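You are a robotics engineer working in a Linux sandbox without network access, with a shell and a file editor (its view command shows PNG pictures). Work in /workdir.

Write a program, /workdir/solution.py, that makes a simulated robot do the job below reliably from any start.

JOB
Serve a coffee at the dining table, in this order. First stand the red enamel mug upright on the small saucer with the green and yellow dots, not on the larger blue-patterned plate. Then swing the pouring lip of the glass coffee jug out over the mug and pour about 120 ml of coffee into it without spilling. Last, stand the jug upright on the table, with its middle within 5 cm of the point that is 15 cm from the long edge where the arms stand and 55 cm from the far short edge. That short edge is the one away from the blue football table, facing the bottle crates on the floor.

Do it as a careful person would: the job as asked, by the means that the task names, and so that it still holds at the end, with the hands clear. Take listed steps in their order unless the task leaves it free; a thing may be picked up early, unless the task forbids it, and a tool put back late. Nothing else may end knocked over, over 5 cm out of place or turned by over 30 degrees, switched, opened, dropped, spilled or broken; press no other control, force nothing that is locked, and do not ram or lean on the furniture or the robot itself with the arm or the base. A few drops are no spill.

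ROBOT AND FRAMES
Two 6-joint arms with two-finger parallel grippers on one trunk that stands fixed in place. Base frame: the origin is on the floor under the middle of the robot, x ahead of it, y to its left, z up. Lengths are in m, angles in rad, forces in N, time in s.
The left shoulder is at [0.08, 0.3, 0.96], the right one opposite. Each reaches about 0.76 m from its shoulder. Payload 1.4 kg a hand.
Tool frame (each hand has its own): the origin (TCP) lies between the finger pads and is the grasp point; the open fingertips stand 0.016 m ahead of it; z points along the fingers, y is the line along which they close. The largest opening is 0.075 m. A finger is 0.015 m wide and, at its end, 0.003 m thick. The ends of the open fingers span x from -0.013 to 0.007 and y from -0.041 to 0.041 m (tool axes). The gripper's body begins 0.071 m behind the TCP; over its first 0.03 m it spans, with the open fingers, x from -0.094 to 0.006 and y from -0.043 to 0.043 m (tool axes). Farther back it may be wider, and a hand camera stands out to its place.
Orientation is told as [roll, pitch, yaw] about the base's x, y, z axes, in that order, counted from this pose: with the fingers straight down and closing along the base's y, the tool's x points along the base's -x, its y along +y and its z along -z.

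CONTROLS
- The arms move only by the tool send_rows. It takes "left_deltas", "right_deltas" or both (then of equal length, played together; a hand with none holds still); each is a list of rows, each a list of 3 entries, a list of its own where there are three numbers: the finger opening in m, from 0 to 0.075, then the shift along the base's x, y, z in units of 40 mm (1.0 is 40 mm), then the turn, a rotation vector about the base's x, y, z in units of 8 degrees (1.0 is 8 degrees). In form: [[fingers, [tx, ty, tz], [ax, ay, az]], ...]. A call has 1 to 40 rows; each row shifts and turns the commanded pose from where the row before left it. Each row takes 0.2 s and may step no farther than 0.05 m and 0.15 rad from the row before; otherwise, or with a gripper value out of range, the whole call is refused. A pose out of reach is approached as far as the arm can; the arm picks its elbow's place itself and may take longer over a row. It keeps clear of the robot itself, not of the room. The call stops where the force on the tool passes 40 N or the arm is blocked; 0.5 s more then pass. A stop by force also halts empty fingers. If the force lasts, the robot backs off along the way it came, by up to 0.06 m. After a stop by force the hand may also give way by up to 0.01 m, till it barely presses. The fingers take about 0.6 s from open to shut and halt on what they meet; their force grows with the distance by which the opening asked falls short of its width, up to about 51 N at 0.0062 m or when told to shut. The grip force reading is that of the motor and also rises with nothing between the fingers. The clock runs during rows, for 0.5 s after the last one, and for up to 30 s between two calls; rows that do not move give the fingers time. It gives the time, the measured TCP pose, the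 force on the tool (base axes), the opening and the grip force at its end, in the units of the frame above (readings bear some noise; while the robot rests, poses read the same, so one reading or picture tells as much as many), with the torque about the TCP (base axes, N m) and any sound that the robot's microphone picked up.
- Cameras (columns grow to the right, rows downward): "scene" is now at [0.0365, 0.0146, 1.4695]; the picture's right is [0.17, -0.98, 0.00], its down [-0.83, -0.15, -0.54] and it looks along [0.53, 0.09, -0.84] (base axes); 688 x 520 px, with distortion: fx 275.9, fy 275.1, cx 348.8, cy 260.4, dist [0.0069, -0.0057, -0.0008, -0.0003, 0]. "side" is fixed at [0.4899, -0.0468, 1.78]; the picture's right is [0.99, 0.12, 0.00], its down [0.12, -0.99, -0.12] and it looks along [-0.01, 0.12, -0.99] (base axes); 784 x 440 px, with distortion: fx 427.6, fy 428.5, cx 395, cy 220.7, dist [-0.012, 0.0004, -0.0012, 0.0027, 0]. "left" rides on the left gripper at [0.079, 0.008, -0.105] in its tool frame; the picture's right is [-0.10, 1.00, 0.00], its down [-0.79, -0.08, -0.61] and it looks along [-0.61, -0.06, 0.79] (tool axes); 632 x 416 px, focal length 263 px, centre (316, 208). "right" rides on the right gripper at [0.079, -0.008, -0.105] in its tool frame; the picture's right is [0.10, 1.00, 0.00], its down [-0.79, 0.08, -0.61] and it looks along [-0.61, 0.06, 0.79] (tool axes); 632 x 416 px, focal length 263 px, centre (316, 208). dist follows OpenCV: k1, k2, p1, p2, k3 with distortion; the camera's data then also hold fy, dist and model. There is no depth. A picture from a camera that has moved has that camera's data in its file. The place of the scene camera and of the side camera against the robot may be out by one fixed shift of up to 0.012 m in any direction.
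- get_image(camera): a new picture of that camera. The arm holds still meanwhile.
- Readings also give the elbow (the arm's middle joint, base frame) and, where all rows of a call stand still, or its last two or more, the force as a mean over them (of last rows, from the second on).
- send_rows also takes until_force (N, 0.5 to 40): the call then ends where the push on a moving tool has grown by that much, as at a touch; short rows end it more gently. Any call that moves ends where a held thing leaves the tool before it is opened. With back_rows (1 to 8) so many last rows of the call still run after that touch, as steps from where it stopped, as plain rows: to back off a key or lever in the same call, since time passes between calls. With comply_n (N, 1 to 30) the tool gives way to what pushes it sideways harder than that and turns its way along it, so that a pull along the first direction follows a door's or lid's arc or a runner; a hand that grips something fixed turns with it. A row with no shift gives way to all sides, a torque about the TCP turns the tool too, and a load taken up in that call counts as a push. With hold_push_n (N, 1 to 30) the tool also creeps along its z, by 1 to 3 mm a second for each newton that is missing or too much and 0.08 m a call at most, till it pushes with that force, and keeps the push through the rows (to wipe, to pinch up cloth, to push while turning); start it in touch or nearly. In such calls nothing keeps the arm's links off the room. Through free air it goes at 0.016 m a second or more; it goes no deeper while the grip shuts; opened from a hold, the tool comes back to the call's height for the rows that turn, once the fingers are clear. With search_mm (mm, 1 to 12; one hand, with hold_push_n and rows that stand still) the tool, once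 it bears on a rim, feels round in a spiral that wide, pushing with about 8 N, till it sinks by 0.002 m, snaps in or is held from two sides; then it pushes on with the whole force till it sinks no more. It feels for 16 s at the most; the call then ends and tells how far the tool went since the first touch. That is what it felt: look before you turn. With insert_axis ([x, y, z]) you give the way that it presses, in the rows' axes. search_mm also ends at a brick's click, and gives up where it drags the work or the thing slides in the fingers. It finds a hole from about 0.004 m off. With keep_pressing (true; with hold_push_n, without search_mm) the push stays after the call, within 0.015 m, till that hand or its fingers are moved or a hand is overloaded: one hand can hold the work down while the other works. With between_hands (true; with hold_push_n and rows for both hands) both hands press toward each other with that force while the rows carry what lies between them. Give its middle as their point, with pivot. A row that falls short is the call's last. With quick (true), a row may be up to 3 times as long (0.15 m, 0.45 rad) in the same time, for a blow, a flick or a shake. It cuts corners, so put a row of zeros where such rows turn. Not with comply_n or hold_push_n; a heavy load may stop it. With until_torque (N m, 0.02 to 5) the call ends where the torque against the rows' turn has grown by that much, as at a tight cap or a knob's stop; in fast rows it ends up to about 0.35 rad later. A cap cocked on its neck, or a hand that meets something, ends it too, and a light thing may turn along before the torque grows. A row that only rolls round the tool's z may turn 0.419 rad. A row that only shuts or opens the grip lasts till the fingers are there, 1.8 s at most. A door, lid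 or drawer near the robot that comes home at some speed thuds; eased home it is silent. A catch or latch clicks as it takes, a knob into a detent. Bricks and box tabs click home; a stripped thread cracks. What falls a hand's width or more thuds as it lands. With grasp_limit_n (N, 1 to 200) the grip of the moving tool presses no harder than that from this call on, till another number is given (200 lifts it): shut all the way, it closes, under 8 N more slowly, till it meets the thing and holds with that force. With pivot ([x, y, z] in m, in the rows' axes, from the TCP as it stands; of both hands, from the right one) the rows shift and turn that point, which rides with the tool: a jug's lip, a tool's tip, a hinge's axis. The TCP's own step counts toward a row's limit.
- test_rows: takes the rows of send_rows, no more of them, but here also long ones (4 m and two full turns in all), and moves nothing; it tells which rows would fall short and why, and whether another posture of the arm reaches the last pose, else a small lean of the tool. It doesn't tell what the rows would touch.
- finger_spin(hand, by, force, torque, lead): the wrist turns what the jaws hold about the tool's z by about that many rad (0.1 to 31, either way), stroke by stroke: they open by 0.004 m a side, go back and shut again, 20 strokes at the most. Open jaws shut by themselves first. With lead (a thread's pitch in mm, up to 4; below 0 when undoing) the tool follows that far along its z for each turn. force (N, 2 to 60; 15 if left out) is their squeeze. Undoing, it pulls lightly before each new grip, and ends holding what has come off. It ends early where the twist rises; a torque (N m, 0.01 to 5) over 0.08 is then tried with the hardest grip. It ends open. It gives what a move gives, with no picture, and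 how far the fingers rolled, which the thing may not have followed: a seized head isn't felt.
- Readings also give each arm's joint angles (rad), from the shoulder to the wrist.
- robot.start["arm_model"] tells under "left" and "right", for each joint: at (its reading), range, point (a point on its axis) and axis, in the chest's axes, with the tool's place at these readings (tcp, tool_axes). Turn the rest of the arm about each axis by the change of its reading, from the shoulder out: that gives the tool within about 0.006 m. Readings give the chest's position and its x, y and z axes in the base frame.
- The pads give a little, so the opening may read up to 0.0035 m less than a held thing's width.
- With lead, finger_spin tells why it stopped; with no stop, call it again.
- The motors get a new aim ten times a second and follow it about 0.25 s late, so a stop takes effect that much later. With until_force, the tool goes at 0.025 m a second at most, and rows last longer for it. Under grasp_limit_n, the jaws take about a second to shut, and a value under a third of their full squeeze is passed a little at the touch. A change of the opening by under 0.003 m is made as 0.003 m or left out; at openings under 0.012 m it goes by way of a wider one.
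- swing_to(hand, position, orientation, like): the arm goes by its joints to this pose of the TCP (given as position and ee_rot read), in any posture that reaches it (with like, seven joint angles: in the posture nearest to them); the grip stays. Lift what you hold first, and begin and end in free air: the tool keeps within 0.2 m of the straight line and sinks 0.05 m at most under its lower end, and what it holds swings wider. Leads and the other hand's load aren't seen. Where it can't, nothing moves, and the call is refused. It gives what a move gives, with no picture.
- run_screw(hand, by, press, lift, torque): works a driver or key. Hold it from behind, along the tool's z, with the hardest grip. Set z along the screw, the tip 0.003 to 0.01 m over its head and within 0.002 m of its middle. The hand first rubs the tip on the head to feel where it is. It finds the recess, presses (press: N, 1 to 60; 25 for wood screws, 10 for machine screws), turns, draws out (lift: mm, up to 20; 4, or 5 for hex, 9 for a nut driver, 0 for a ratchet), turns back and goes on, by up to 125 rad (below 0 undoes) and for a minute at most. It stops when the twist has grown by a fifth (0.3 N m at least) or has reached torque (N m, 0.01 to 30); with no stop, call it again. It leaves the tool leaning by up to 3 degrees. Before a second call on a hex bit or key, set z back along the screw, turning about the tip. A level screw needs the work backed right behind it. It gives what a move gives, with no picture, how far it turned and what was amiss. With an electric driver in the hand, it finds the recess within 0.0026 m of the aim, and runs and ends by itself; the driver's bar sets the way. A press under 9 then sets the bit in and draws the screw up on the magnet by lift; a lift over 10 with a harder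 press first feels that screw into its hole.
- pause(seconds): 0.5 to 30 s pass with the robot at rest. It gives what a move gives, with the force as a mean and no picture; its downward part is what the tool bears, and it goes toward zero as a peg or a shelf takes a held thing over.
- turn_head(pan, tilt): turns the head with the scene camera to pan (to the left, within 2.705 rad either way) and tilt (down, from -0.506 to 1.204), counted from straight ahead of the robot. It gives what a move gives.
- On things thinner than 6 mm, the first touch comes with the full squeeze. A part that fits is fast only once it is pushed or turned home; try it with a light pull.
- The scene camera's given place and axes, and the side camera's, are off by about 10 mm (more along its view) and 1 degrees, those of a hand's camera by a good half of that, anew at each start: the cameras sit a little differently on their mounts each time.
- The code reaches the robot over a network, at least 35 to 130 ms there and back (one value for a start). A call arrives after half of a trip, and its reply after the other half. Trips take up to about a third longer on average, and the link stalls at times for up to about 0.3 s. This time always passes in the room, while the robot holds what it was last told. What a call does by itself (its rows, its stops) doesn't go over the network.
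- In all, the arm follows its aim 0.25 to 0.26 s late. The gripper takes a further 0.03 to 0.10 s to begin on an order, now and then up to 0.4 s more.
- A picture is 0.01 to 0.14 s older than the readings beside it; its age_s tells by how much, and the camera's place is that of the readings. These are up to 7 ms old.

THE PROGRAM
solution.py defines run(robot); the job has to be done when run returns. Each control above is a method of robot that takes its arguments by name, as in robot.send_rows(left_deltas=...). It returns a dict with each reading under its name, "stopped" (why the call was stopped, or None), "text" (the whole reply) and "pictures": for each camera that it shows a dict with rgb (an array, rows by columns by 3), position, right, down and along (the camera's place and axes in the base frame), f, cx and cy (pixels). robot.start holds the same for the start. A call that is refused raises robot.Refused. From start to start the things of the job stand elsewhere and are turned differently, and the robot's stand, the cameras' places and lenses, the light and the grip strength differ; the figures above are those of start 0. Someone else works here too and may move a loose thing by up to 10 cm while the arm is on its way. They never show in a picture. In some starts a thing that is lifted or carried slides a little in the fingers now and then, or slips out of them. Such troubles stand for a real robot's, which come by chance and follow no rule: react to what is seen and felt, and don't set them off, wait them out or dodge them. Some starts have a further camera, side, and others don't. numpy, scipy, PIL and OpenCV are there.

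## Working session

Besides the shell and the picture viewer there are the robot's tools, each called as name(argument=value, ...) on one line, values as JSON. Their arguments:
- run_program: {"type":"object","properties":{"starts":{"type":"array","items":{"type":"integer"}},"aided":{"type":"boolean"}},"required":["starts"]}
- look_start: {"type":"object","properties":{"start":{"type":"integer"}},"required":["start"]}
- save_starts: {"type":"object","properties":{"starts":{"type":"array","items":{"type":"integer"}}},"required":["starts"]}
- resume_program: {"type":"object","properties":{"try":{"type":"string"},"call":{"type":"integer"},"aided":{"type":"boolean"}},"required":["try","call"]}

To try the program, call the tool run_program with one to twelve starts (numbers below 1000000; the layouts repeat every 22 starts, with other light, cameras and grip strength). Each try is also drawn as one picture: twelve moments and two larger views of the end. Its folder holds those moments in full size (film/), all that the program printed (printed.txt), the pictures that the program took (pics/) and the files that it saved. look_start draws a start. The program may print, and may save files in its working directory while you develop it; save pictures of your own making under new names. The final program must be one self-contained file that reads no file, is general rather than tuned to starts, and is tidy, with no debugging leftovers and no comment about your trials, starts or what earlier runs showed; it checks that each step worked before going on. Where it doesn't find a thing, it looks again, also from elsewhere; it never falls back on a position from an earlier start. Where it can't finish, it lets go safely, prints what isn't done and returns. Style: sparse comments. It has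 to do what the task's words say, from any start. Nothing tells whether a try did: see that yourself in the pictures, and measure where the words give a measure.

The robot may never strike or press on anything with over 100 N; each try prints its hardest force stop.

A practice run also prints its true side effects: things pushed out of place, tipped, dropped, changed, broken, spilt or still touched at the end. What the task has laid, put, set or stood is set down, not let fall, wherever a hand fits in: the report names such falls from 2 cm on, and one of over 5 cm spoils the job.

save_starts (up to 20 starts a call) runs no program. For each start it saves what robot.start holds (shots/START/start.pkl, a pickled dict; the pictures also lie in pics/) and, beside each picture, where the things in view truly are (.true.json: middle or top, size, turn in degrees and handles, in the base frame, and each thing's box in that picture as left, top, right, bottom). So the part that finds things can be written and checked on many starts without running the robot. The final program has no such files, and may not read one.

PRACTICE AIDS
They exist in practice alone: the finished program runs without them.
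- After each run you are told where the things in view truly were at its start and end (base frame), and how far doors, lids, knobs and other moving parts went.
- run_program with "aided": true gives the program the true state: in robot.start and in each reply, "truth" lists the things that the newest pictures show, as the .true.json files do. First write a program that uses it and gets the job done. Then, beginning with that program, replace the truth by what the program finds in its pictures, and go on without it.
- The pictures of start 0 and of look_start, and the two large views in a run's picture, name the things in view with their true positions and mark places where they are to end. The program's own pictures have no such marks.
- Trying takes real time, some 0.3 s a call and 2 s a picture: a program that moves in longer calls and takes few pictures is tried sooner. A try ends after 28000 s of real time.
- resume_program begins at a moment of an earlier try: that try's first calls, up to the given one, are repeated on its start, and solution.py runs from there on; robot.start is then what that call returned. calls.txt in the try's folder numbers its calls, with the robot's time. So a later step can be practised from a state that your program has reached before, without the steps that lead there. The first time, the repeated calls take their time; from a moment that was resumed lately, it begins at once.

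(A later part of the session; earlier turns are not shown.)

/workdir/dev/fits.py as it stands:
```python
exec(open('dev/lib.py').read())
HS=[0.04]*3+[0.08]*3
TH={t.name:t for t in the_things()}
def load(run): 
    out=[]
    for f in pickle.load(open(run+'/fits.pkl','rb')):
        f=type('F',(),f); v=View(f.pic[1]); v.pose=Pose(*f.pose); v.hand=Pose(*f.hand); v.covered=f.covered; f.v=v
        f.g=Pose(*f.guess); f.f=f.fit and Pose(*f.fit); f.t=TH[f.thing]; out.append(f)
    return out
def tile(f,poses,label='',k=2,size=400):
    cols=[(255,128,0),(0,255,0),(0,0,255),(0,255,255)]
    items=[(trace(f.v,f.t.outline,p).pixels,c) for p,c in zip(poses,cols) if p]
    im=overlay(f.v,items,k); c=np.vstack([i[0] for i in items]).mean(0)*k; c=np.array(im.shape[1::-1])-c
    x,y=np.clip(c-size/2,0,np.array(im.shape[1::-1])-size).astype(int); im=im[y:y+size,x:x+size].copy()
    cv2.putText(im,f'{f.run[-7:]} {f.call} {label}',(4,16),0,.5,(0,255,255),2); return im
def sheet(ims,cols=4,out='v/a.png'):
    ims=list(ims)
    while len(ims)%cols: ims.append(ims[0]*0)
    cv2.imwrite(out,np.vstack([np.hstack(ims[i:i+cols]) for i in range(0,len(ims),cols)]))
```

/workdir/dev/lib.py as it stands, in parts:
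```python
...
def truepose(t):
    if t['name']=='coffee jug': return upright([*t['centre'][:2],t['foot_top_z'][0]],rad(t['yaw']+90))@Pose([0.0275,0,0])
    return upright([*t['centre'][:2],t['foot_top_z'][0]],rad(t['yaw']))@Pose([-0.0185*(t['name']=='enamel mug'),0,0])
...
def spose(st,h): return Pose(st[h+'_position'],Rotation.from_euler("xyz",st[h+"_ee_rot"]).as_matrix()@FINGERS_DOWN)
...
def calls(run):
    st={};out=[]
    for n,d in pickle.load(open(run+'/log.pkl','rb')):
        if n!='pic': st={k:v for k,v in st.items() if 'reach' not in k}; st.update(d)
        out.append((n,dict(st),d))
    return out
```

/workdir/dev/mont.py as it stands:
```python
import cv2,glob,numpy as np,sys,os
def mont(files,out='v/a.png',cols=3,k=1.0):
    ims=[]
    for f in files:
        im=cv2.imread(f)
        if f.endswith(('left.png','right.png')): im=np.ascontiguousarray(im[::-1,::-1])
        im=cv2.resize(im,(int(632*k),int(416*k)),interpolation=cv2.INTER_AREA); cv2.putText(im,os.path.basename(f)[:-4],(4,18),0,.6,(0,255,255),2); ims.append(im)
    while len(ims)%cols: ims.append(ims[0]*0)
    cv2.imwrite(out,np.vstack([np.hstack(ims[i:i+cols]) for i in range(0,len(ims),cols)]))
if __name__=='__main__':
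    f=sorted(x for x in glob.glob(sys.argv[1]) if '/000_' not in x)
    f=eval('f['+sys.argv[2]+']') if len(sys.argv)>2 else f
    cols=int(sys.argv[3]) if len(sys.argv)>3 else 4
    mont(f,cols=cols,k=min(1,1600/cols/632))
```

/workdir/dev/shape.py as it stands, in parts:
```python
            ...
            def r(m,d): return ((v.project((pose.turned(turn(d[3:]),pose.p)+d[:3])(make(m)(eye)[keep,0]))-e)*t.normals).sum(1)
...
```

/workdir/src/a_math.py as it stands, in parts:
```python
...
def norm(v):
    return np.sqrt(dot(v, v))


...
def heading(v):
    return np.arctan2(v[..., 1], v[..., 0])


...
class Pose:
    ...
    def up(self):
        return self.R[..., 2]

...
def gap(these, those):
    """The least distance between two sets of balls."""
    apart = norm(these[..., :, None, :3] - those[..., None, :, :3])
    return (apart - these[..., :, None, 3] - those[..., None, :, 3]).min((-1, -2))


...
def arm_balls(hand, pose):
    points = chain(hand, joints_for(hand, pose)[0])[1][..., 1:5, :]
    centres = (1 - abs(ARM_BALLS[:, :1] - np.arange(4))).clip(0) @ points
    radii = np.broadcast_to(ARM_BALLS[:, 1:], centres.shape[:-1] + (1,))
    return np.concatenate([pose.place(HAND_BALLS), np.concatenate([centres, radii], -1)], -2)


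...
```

```bash
cd /workdir && sed -n '1,45p' runs/024_start3/printed.txt | cut -c1-170; sed -n '4,14p' runs/024_start4/printed.txt| cut -c1-170; sed -n '/^\[68 /,/^\[76 /p' runs/024_start11/printed.txt| cut -c1-170; cat > /tmp/t2.py <<'E'
exec(open('dev/fits.py').read())
W={'3':[13,33,37,41],'4':[13,17],'11':[70,74,123],'1':[48],'0':[213]}
ims=[]
for s,cs in W.items():
    for f in load(f'runs/024_start{s}'):
        if f.call in cs and f.thing!='saucer' and not(f.who=='pour'): ims.append(tile(f,[f.g,f.f],'q%.2f'%f.q,1.3 if f.who=='take' else 2.5))
sheet(ims)
E
python3 /tmp/t2.py
```

```text
[4 4s] mount left q0.93
[8 9s] mount right q0.88
[10 10s] table (0.858 -0.141 0.760 y-1 t0) q0.43
[11 10s] survey mug(0.678 0.264 0.760 y141 t0) saucer(0.545 -0.033 0.760 y0 t0) jug(0.512 -0.276 0.760 y-63 t0) goal [ 0.586 -0.308] onset 55.6
[11 10s] shift mug left cost 0.3 dip 50 head -29 -> (0.545 -0.033 0.768 y156 t0) True
[13 17s]   see mug q0.71 [ 45 -42  -9] y-5 t2.4
the mug has been moved
[16 23s] survey mug(0.737 0.225 0.760 y141 t0) saucer(0.544 -0.033 0.760 y0 t0) jug(0.513 -0.277 0.760 y-63 t0) goal [ 0.586 -0.308] onset 55.6
[16 23s] shift mug left cost 3.6 dip 42 head -19 -> (0.544 -0.033 0.768 y171 t0) True
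[18 30s]   see mug q0.64 [-13  -5  -6] y0 t2.1
[22 34s]   see mug q0.52 [0 0 2] y2 t2.5
[24 36s]   see mug q0.49 [ 0 -2  0] y1 t3.1
[27 39s]   see mug q0.55 [ 1 -1  2] y0 t2.1
[29 41s]   see mug q0.46 [-2 -1  0] y0 t1.0
[29 41s] took mug left w 0.0078 off [-3 -3  0] [-0. -2. -1.]
[30 47s] !! [('left hand out of reach, approached as far as the arm can', 'row 28 (row 28: the arm is stretched; short by 0.013 m and 0.017 rad)')]
[30 47s] carried left w 0.0074 err [0 0 0] [0. 0. 0.] gap 12 F [-2.4, 3.4, 0.4]
[32 51s]   see mug q0.51 [ 2 -3 -2] y-2 t3.0
[32 51s]   see saucer q0.71 [ -7 -11   9] y0 t0.7
[33 53s] !! [('left hand out of reach, approached as far as the arm can', 'row 2 (row 2: the arm is stretched; short by 0.006 m and 0.017 rad)')]
[34 54s] !! [('left hand out of reach, approached as far as the arm can', 'row 2 (row 2: the arm is stretched; short by 0.009 m and 0.0 rad)')]
[35 55s] !! [('left hand out of reach, approached as far as the arm can', 'row 2 (row 2: the arm is stretched; short by 0.008 m and 0.017 rad)')]
[36 56s] !! [('left hand out of reach, approached as far as the arm can', 'row 1 (row 1: the arm is stretched; short by 0.011 m and 0.0 rad)')]
[37 56s]   see mug q0.47 [-2 23 -6] y1 t1.2
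[37 56s]   see saucer q0.72 [0 0 0] y0 t0.9
[38 57s] !! [('left hand out of reach, approached as far as the arm can', 'row 1 (row 1: the arm would meet the other arm; short by 0.004 m and 0.0 rad)')]
[39 57s] !! [('left hand out of reach, approached as far as the arm can', 'row 1 (row 1: the arm would meet the other arm; short by 0.004 m and 0.0 rad)')]
[40 58s] !! [('left hand out of reach, approached as far as the arm can', 'row 1 (row 1: the arm would meet the other arm; short by 0.003 m and 0.0 rad)')]
[41 58s]   see mug q0.48 [-2 22  6] y1 t0.9
[41 58s]   see saucer q0.72 [0 0 0] y0 t0.9
[42 59s] !! [('left hand out of reach, approached as far as the arm can', 'row 1 (row 1: the arm would meet the other arm; short by 0.005 m and 0.0 rad)')]
[45 63s] !! [('left hand out of reach, approached as far as the arm can', 'row 2 (row 2: the arm would meet the other arm; short by 0.012 m and 0.0 rad)')]
[48 73s] survey mug(0.550 -0.026 0.768 y165 t0) saucer(0.543 -0.033 0.760 y0 t0) jug(0.512 -0.276 0.760 y-63 t0) goal [ 0.586 -0.308] onset 55.6
[48 73s] plan right cost 0.9 az 60 dip 7
[48 73s] shift jug right cost 2.2 dip 50 head -53 -> (0.572 -0.277 0.760 y20 t0) True
[50 79s]   see jug q0.73 [-4 -6 -5] y3 t1.6
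[53 82s]   see jug q0.68 [ 0 -2  0] y1 t1.8
[56 85s]   see jug q0.68 [0 0 0] y0 t1.7
[59 88s]   see jug q0.63 [1 0 0] y0 t1.6
[61 89s]   see FAIL jug q0.24
the jug is not where it was expected
[65 96s] survey mug(0.550 -0.026 0.768 y165 t0) saucer(0.542 -0.033 0.760 y0 t0) jug(0.508 -0.271 0.760 y-60 t0) goal [ 0.586 -0.308] onset 55.6
[65 96s] plan right cost 0.9 az 60 dip 7
[65 96s] shift jug right cost 2.2 dip 50 head -60 -> (0.568 -0.272 0.760 y20 t0) True
[67 102s]   see jug q0.75 [-5 -6 -4] y2 t1.7
[11 10s] survey mug(0.626 0.444 0.760 y-60 t0) saucer(0.533 0.199 0.760 y0 t0) jug(0.665 -0.085 0.760 y168 t0) goal [ 0.583 -0.154] onset 57.2
[11 10s] shift mug left cost 0.3 dip 58 head 30 -> (0.533 0.199 0.768 y-15 t0) True
[13 16s]   see mug q0.76 [  1 -15   7] y1 t2.6
[17 20s]   see FAIL mug q0.14
the mug is not where it was expected
[20 25s] survey mug(0.594 0.531 0.760 y-51 t0) saucer(0.532 0.198 0.760 y0 t0) jug(0.659 -0.085 0.760 y168 t0) goal [ 0.583 -0.154] onset 57.2
[20 25s] shift mug left cost 0.3 dip 50 head 19 -> (0.532 0.198 0.768 y-6 t0) True
[22 30s]   see mug q0.76 [  1 -11  10] y-1 t2.4
[26 34s]   see mug q0.70 [-2  1 -1] y0 t2.5
[30 38s]   see mug q0.57 [-1  2 -1] y0 t2.5
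[34 41s]   see mug q0.48 [-1  0  0] y-2 t2.6
[68 100s] survey mug(0.432 0.084 0.768 y45 t0) saucer(0.426 0.084 0.760 y0 t0) jug(0.605 -0.202 0.760 y-120 t0) goal [ 0.671 -0.135] onset 61.0
[68 100s] plan right cost 0.3 az 78 dip 14
[68 100s] shift jug right cost 5.4 dip 42 head 80 -> (0.600 -0.163 0.760 y136 t0) False
[70 107s]   see jug q0.66 [-6  4 -5] y-1 t2.0
[74 112s]   see jug q0.54 [10 18  2] y-5 t1.7
the jug has shifted
[77 119s] survey mug(0.432 0.084 0.768 y45 t0) saucer(0.426 0.084 0.760 y0 t0) jug(0.617 -0.187 0.760 y-129 t0) goal [ 0.671 -0.135] onset 61.0
[77 119s] plan right cost 0.3 az 78 dip 14
[77 119s] shift jug right cost 4.0 dip 42 head 51 -> (0.589 -0.159 0.760 y110 t0) True
[79 126s]   see jug q0.68 [-8  4 -5] y1 t2.0
[83 130s]   see jug q0.69 [0 1 1] y0 t1.8
[87 134s]   see jug q0.60 [-1  1  0] y0 t1.7
[91 138s]   see jug q0.63 [1 1 1] y0 t1.6
[93 139s]   see FAIL jug q0.22
the jug is not where it was expected
[97 148s] survey mug(0.432 0.084 0.768 y45 t0) saucer(0.426 0.084 0.760 y0 t0) jug(0.612 -0.195 0.760 y-117 t0) goal [ 0.671 -0.135] onset 61.0
[97 148s] plan right cost 0.3 az 78 dip 14
[97 148s] shift jug right cost 5.4 dip 42 head 53 -> (0.629 -0.178 0.760 y137 t0) False
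[99 155s]   see jug q0.66 [-7  6 -5] y-1 t1.9
[103 159s]   see jug q0.61 [0 1 1] y0 t1.8
[107 163s]   see jug q0.52 [-1  1  0] y0 t1.8
[111 166s]   see jug q0.59 [1 4 2] y0 t1.3
[113 168s]   see FAIL jug q0.25
the jug is not where it was expected
[117 177s] survey mug(0.432 0.084 0.768 y45 t0) saucer(0.426 0.084 0.760 y0 t0) jug(0.604 -0.200 0.760 y-106 t0) goal [ 0.671 -0.135] onset 61.0
[117 177s] plan right cost 0.3 az 78 dip 14
[117 177s] shift jug right cost 4.9 dip 42 head -66 -> (0.597 -0.151 0.760 y20 t0) True
[119 183s]   see jug q0.70 [-8 10  4] y3 t1.7
[123 187s]   see jug q0.65 [ 10 -14  -1] y6 t1.9
the jug has shifted
[124 189s] !! [('right hand out of reach, approached as far as the arm can', 'row 7 (row 7: joint 4 at its end (1 is at the shoulder); short by 0.007 m and 0.017 rad)')]
[126 193s] survey mug(0.432 0.084 0.768 y45 t0) saucer(0.426 0.084 0.760 y0 t0) jug(0.611 -0.209 0.760 y-96 t0) goal [ 0.671 -0.135] onset 61.0
[126 193s] plan right cost 0.3 az 78 dip 14
[126 193s] shift jug right cost 3.4 dip 42 head -56 -> (0.603 -0.160 0.760 y20 t0) True
[128 199s]   see jug q0.74 [-6  8  4] y0 t1.9
[132 203s]   see jug q0.63 [ 0 -3 -1] y-1 t2.2
[136 207s]   see jug q0.58 [-1  3 -1] y1 t2.0
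[139 210s]   see jug q0.59 [ 0 -2  0] y2 t2.5
[141 211s]   see FAIL jug q0.22
the jug is not where it was expected
Not done: the coffee is not poured
Not done: the jug is not in its place
[143 216s] END cpu 24
```

View /workdir/v/a.png

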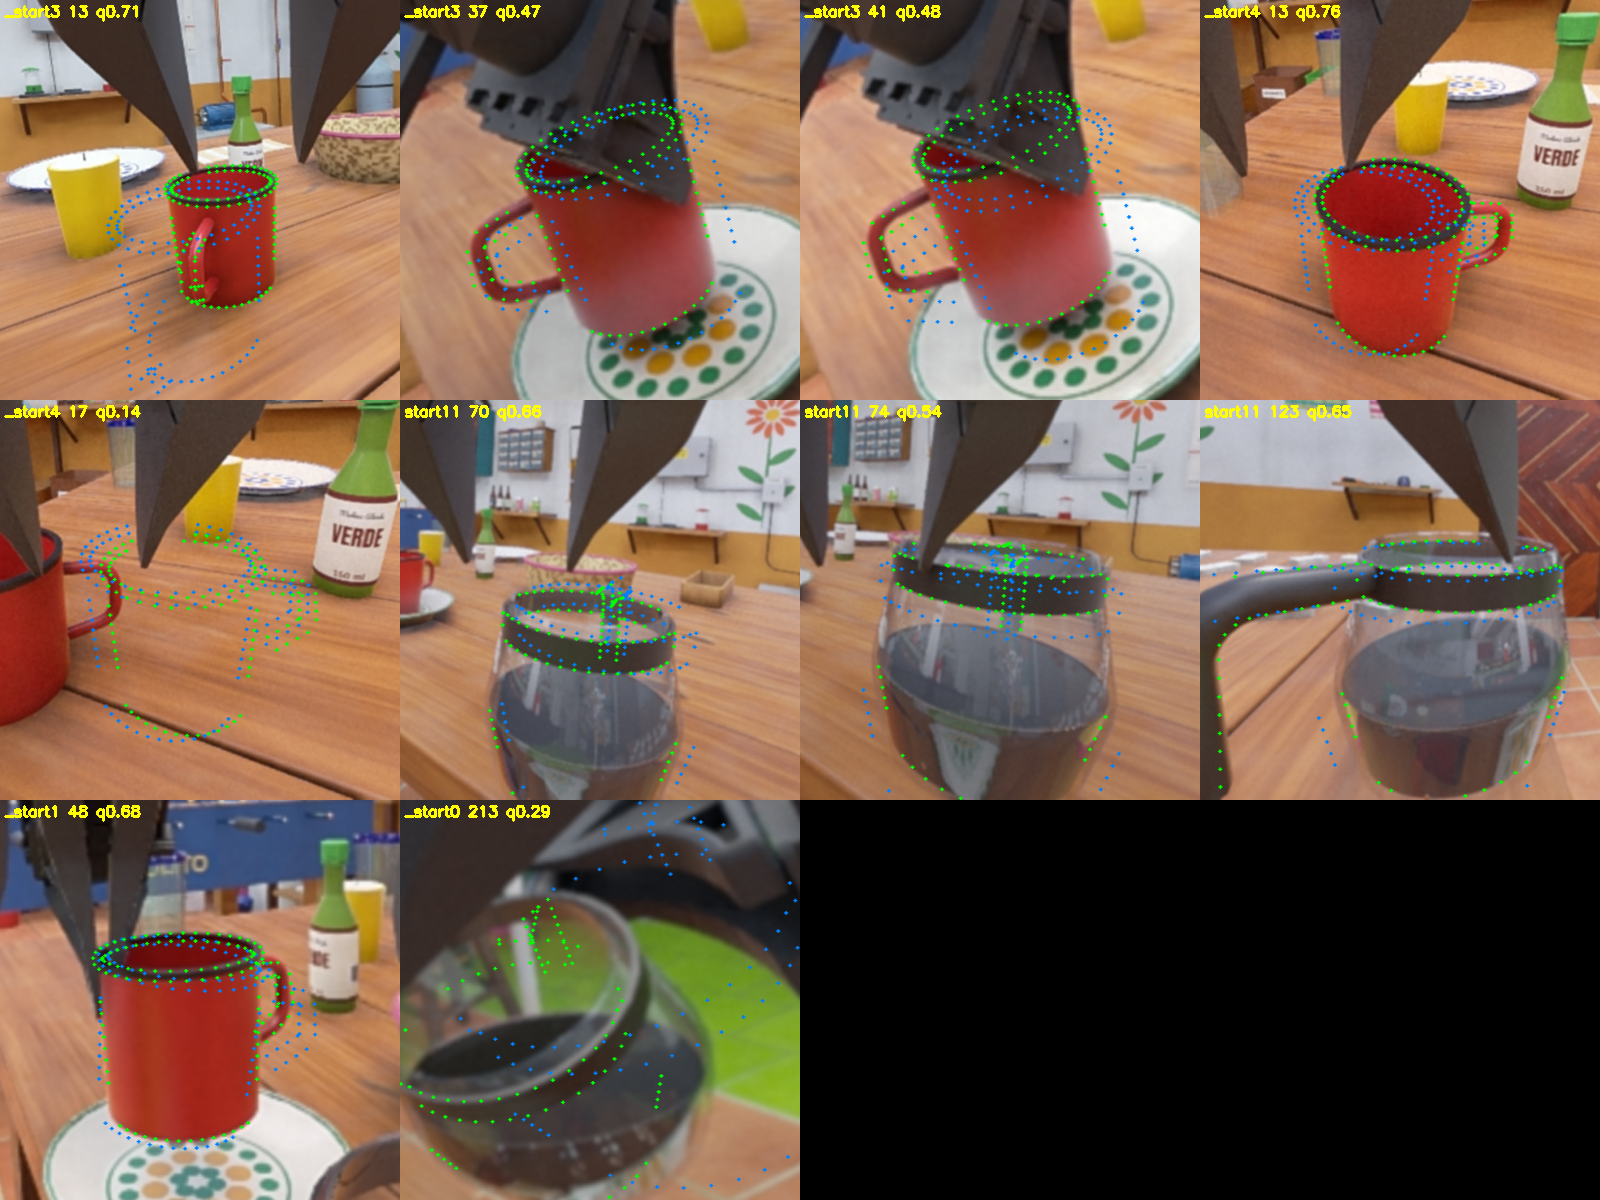

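```bash
cd /workdir && cat > /tmp/t3.py <<'E'
exec(open('dev/lib.py').read())
C=[c for c in calls('runs/024_start11') if c[0]!='note']
for i in [*range(69,76),*range(118,124)]:
    n,st,d=C[i]
    tj=[t for t in d.get('truth') or [] if t['name']=='coffee jug']
    p=spose(st,'right')
    s=''
    if n=='send_rows' and 'right_deltas' in d['args']:
        R=d['args']['right_deltas']
        s=len(R),(sum(np.array(r[1]) for r in R)*40).round(1),(sum(np.array(r[2]) for r in R)*8).round(1)
    print(i,n,s,p.p,np.degrees([heading(p.up),np.arcsin(-p.up[2])]).round(1),st['right_contact_force'],st['right_width'],[truepose(t).p for t in tj],[t['yaw']+90 for t in tj])
E
python3 /tmp/t3.py; python3 - <<'E'
import sys; sys.path.insert(0,'dev')
from mont import mont
import pickle,glob
p='/workdir/runs/024_start11/pics/'
L=[e for e in pickle.load(open('/workdir/runs/024_start11/log.pkl','rb')) if e[0]!='note']
fs=sorted(x for x in glob.glob(p+'*.png') if '/000_' not in x)
m=dict(zip([i for i,e in enumerate(L) if e[0]=='pic'],fs))
mont([m[i] for i in (70,74,119,123)],cols=2,k=1.2)
E
```

```text
69 send_rows (21, array([337. , 214. , -65.1]), array([ 24.6, -47.2, 121.2])) [ 0.5459 -0.2593  0.9074] [79.2 42.3] [-4.4, 0.8, -0.8] 0.04 [array([ 0.5984, -0.1973,  0.76  ])] [238.0]
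70 pic  [ 0.5459 -0.2593  0.9074] [79.2 42.3] [-4.4, 0.8, -0.8] 0.04 [array([ 0.5984, -0.1973,  0.76  ])] [238.0]
71 send_rows (9, array([ -1.7,  41.6, -34.4]), array([-1.6, -0.4, -0.7])) [ 0.5446 -0.2289  0.8768] [77.2 44.1] [2.4, -5.7, 3.9] 0.04 [array([ 0.5984, -0.1963,  0.76  ])] [238.0]
72 send_rows (3, array([-0.4, 11.2, -3.8]), array([ 0.2, -0.6,  1.1])) [ 0.5491 -0.2111  0.876 ] [77.3 43.4] [3.0, -3.0, 3.2] 0.04 [array([ 0.6071, -0.1807,  0.76  ])] [232.0]
73 send_rows (2, array([-4.9, -6.6, -3. ]), array([-0.1,  1.3, -0.7])) [ 0.5403 -0.2114  0.8676] [79.  43.6] [-6.8, 0.6, -0.3] 0.04 [array([ 0.6071, -0.1807,  0.76  ])] [232.0]
74 pic  [ 0.5403 -0.2114  0.8676] [79.  43.6] [-6.8, 0.6, -0.3] 0.04 [array([ 0.6071, -0.1807,  0.76  ])] [232.0]
75 send_rows (8, array([-11.2, -60.6,  58.6]), array([0., 0., 0.])) [ 0.5278 -0.2708  0.9145] [80.5 44.2] [4.0, -0.2, -0.1] 0.04 [array([ 0.6071, -0.1807,  0.76  ])] [232.0]
118 send_rows (17, array([324. , 307.7, -65.1]), array([-37.1, -21.4, -14.6])) [ 0.5329 -0.1634  0.9079] [-65.3  42.4] [-5.7, -4.1, -0.6] 0.0395 [array([ 0.5953, -0.1937,  0.76  ])] [256.0]
119 pic  [ 0.5329 -0.1634  0.9079] [-65.3  42.4] [-5.7, -4.1, -0.6] 0.0395 [array([ 0.5953, -0.1937,  0.76  ])] [256.0]
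120 send_rows (6, array([  3.6, -15.5, -26.3]), array([-2. , -0.6,  3. ])) [ 0.5335 -0.1698  0.8823] [-62.9  41.1] [4.4, 6.0, 3.4] 0.0395 [array([ 0.5953, -0.1937,  0.76  ])] [256.0]
121 send_rows (2, array([ 3. , -9.1, -0.7]), array([-0.3, -1. , -0.4])) [ 0.5335 -0.1715  0.8819] [-61.5  40.7] [2.6, 7.9, 4.7] 0.0395 [array([ 0.5953, -0.1937,  0.76  ])] [256.0]
122 send_rows (2, array([ 3. , -7.4, -0.3]), array([-0.4, -0.2, -1.2])) [ 0.5374 -0.1854  0.8821] [-63.   40.3] [-5.4, 0.2, 0.5] 0.0395 [array([ 0.6016, -0.2033,  0.76  ])] [263.0]
123 pic  [ 0.5374 -0.1854  0.8821] [-63.   40.3] [-5.4, 0.2, 0.5] 0.0395 [array([ 0.6016, -0.2033,  0.76  ])] [263.0]
```

View /workdir/v/a.png

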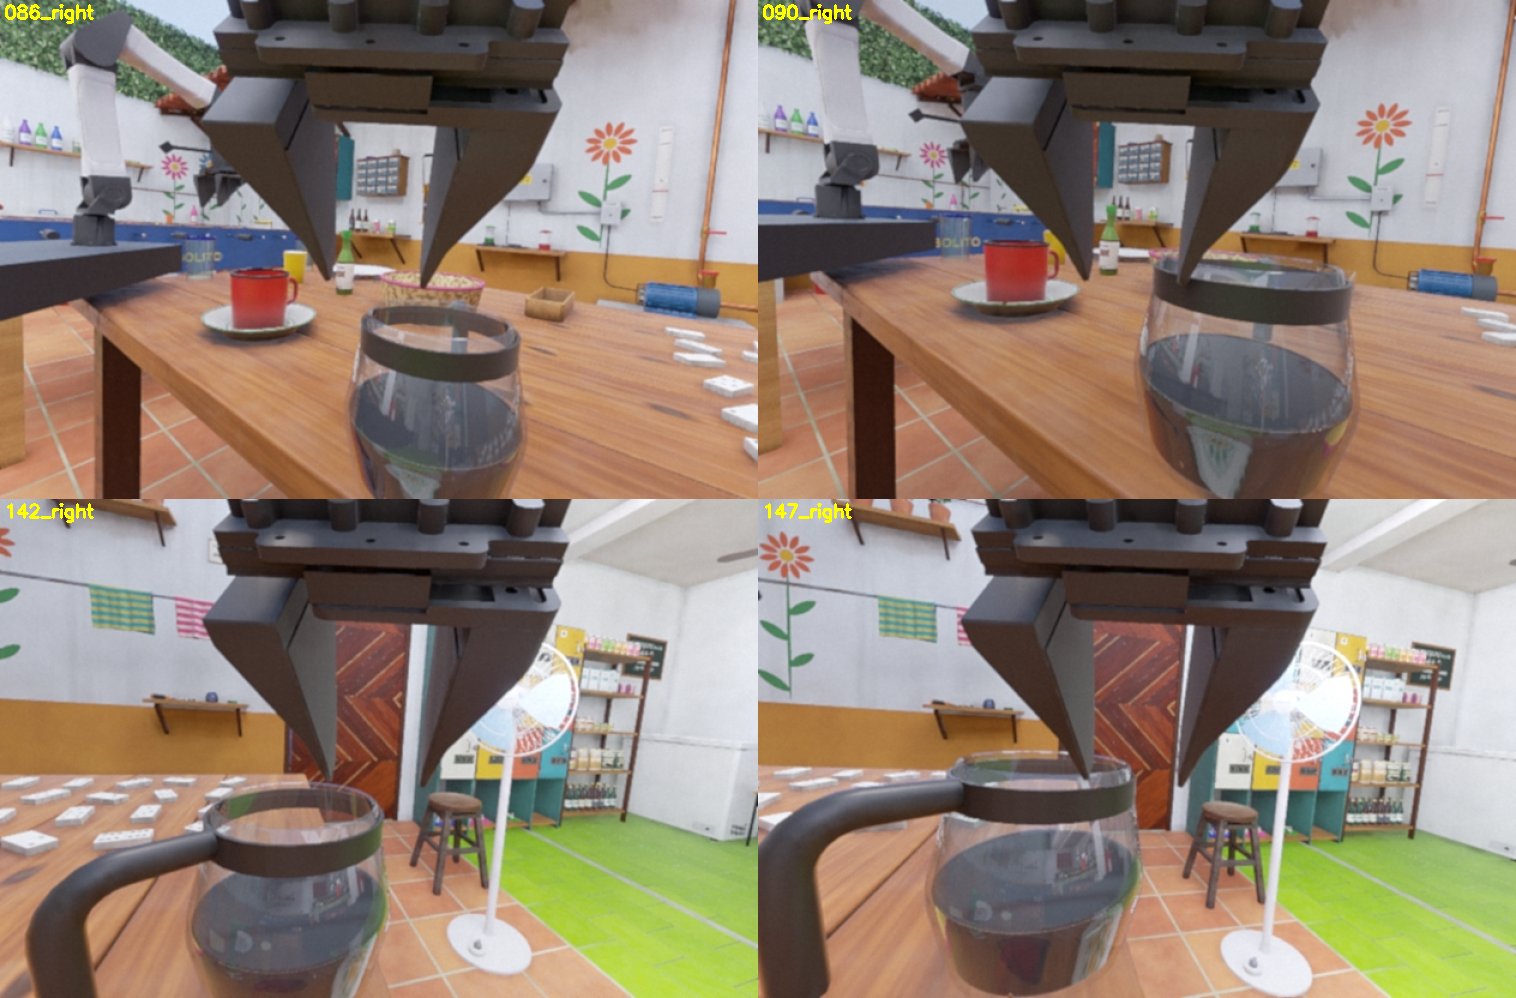

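```bash
cd /workdir && ls runs/024_start3 && cat > /tmp/t3.py <<'E'
exec(open('dev/lib.py').read())
for run in sorted(glob.glob('runs/02[34]*')):
  C=[c for c in calls(run) if c[0]!='note']
  best=9
  for i,(n,st,d) in enumerate(C):
    A,B=arm_balls('left',spose(st,'left')),arm_balls('right',spose(st,'right'))
    g=gap(A,B); k=[d[k] for k in d if 'reach' in k and 'other' in str(d[k])]
    D=norm(A[:,None,:3]-B[None,:,:3])-A[:,None,3]-B[None,:,3]
    if k or g<0.07 and g<best-0.003: print(run,i,round(g,3),np.unravel_index(D.argmin(),D.shape),bool(k))
    best=min(best,g)
E
python3 /tmp/t3.py; cat dev/t_scene.py dev/t_job.py
```

```text
calls.txt
film
film.png
fits.pkl
log.pkl
pics
printed.txt
solution.py
runs/023_start19 30 0.067 (np.int64(6), np.int64(2)) False
runs/023_start19 41 0.056 (np.int64(2), np.int64(2)) False
runs/024_start0 43 0.067 (np.int64(2), np.int64(2)) False
runs/024_start0 216 0.064 (np.int64(2), np.int64(2)) False
runs/024_start11 33 0.049 (np.int64(2), np.int64(0)) False
runs/024_start11 35 0.044 (np.int64(2), np.int64(0)) False
runs/024_start11 36 0.03 (np.int64(2), np.int64(0)) False
runs/024_start11 39 0.029 (np.int64(2), np.int64(0)) True
runs/024_start11 40 0.029 (np.int64(2), np.int64(0)) True
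runs/024_start11 41 0.029 (np.int64(2), np.int64(0)) True
runs/024_start11 43 0.029 (np.int64(2), np.int64(0)) True
runs/024_start11 44 0.029 (np.int64(2), np.int64(0)) True
runs/024_start20 26 0.065 (np.int64(2), np.int64(2)) False
runs/024_start20 28 0.057 (np.int64(2), np.int64(2)) False
runs/024_start3 31 0.059 (np.int64(6), np.int64(2)) False
runs/024_start3 38 0.058 (np.int64(6), np.int64(1)) True
runs/024_start3 39 0.058 (np.int64(6), np.int64(1)) True
runs/024_start3 40 0.058 (np.int64(6), np.int64(1)) True
runs/024_start3 42 0.058 (np.int64(6), np.int64(1)) True
runs/024_start3 45 0.056 (np.int64(2), np.int64(0)) True
runs/024_start4 38 0.068 (np.int64(5), np.int64(0)) False
runs/024_start4 40 0.052 (np.int64(5), np.int64(1)) False
runs/024_start4 51 0.03 (np.int64(6), np.int64(2)) False
exec(open('dev/lib.py').read())
for r in sorted(glob.glob('runs/006_*'))+['runs/005_start0']:
    P=pics(r); T=P[-1][3]; t=T['dining table']; TT=upright(t['top'],rad(t['yaw']))
    for c,p,st,_ in P[:int(sys.argv[1])]:
        v=sview(p,st); t0=time.time(); f=find_table(v); dt=time.time()-t0; out=''
        for th,n in zip(the_things(),('enamel mug','painted saucer','coffee jug')):
            C=candidates(v,f.pose,th); tr=truepose(T[n])
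            if not C: out+=' | none'; continue
            g=best_of([fit_near(v,th.body,c.pose,12,[.01,.01,.002,.01,.01,.01]) for c in C if c.quality>.7*C[0].quality]); h=with_handle(v,th,g.pose)
            e=1000*(f.pose.inverse(g.pose.p)-TT.inverse(tr.p))[:2]
            out+=' | %s q%.2f rel%4.0f%4.0f abs%3.0f'%('/'.join('%.2f'%c.quality for c in C[:2]).ljust(9),g.quality,*e,1000*norm((g.pose.p-tr.p)[:2]))+(' y%4.0f'%np.degrees(wrap(h.yaw-tr.yaw)) if th.handle else '')
        print(r[14:].rjust(2),'%.1fs q%.2f yaw%5.1f'%(dt,f.quality,np.degrees(f.pose.yaw)-t['yaw']),out)
exec(open('dev/t_plan.py').read().split("if __name__")[0]); exec(open('src/f_job.py').read())
LAY=json.load(open('dev/layouts.json'))
def D(x): return int(round(np.degrees(x)))
def PS(p): return '(%.2f %.2f %d)'%(*p.p[:2],D(p.yaw))
for r in sorted(glob.glob('runs/006_*'))+['runs/005_start0']:
    if len(sys.argv)>1 and r.split('start')[1] not in sys.argv[1:]: continue
    rig,room,things,v=setup(r); job=Job(Fake(rig.state)); job.rig=rig; job.room=room; job.table=room.table; job.things=job.mug,job.saucer,job.jug=things; job.strokes=0
    print('==',r[14:],'mug',PS(job.mug.pose),'sau',PS(job.saucer.pose),'jug',PS(job.jug.pose))
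    def shift(thing,s,onto=False):
        print('  shift',thing.name,s.arm.hand,'cost %.1f'%s.cost,'dip',D(np.arcsin(-s.grip.up[2])),'head',D(heading((thing.pose@s.grip).up)),'->',PS(s.route[-1]),s.whole,'%.1fs'%(time.time()-t0)); thing.pose=s.route[-1]
    job.shift=shift
    class Done(Exception): pass
    def take(arm,thing,grip,*a): return thing.pose,grip
    def carry(arm,thing,held,route,land):
        print('  carry',arm.hand,'from',PS(route[0]),'%.2f'%(route[0].p[2]-.76),'to',PS(route[-1]),'slack %.2f'%min(slack(arm.hand,p@held) for p in route),'%.1fs'%(time.time()-t0)); arm.load=NO_LOAD if land else Load(8.2,held.inverse(MIDDLE))
    def pour(plan,held):
        rim=job.mug.pose(MUG_TOP*Z); w,c=watch_pour(room,plan.arm,job.jug,rim,plan.grip,plan.azimuth); cam=w(rig.other(plan.arm).mount.p)-rim
        print('  pour',plan.arm.hand,'cost %.1f'%plan.cost,'az',D(plan.azimuth),'dip',D(np.arcsin(-plan.grip.up[2])),'watch %.1f'%c,'at',D(heading(cam)),'el',D(np.arcsin(cam[2]/norm(cam))),'d %.2f'%norm(cam)); job.served=True
    job.take=take; job.carry=carry; job.pour=pour; job.in_hand=lambda a,h:h; job.travel=lambda *a:0; job.let_go=lambda a:0
    for a in rig.arms: a.move=lambda *x,**k:0
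    try:
      for w in (job.place_mug,job.serve,job.place_jug):
        for _ in range(7):
            t0=time.time()
            if w(): break
    except Trouble as e: print('  TROUBLE',e)
```

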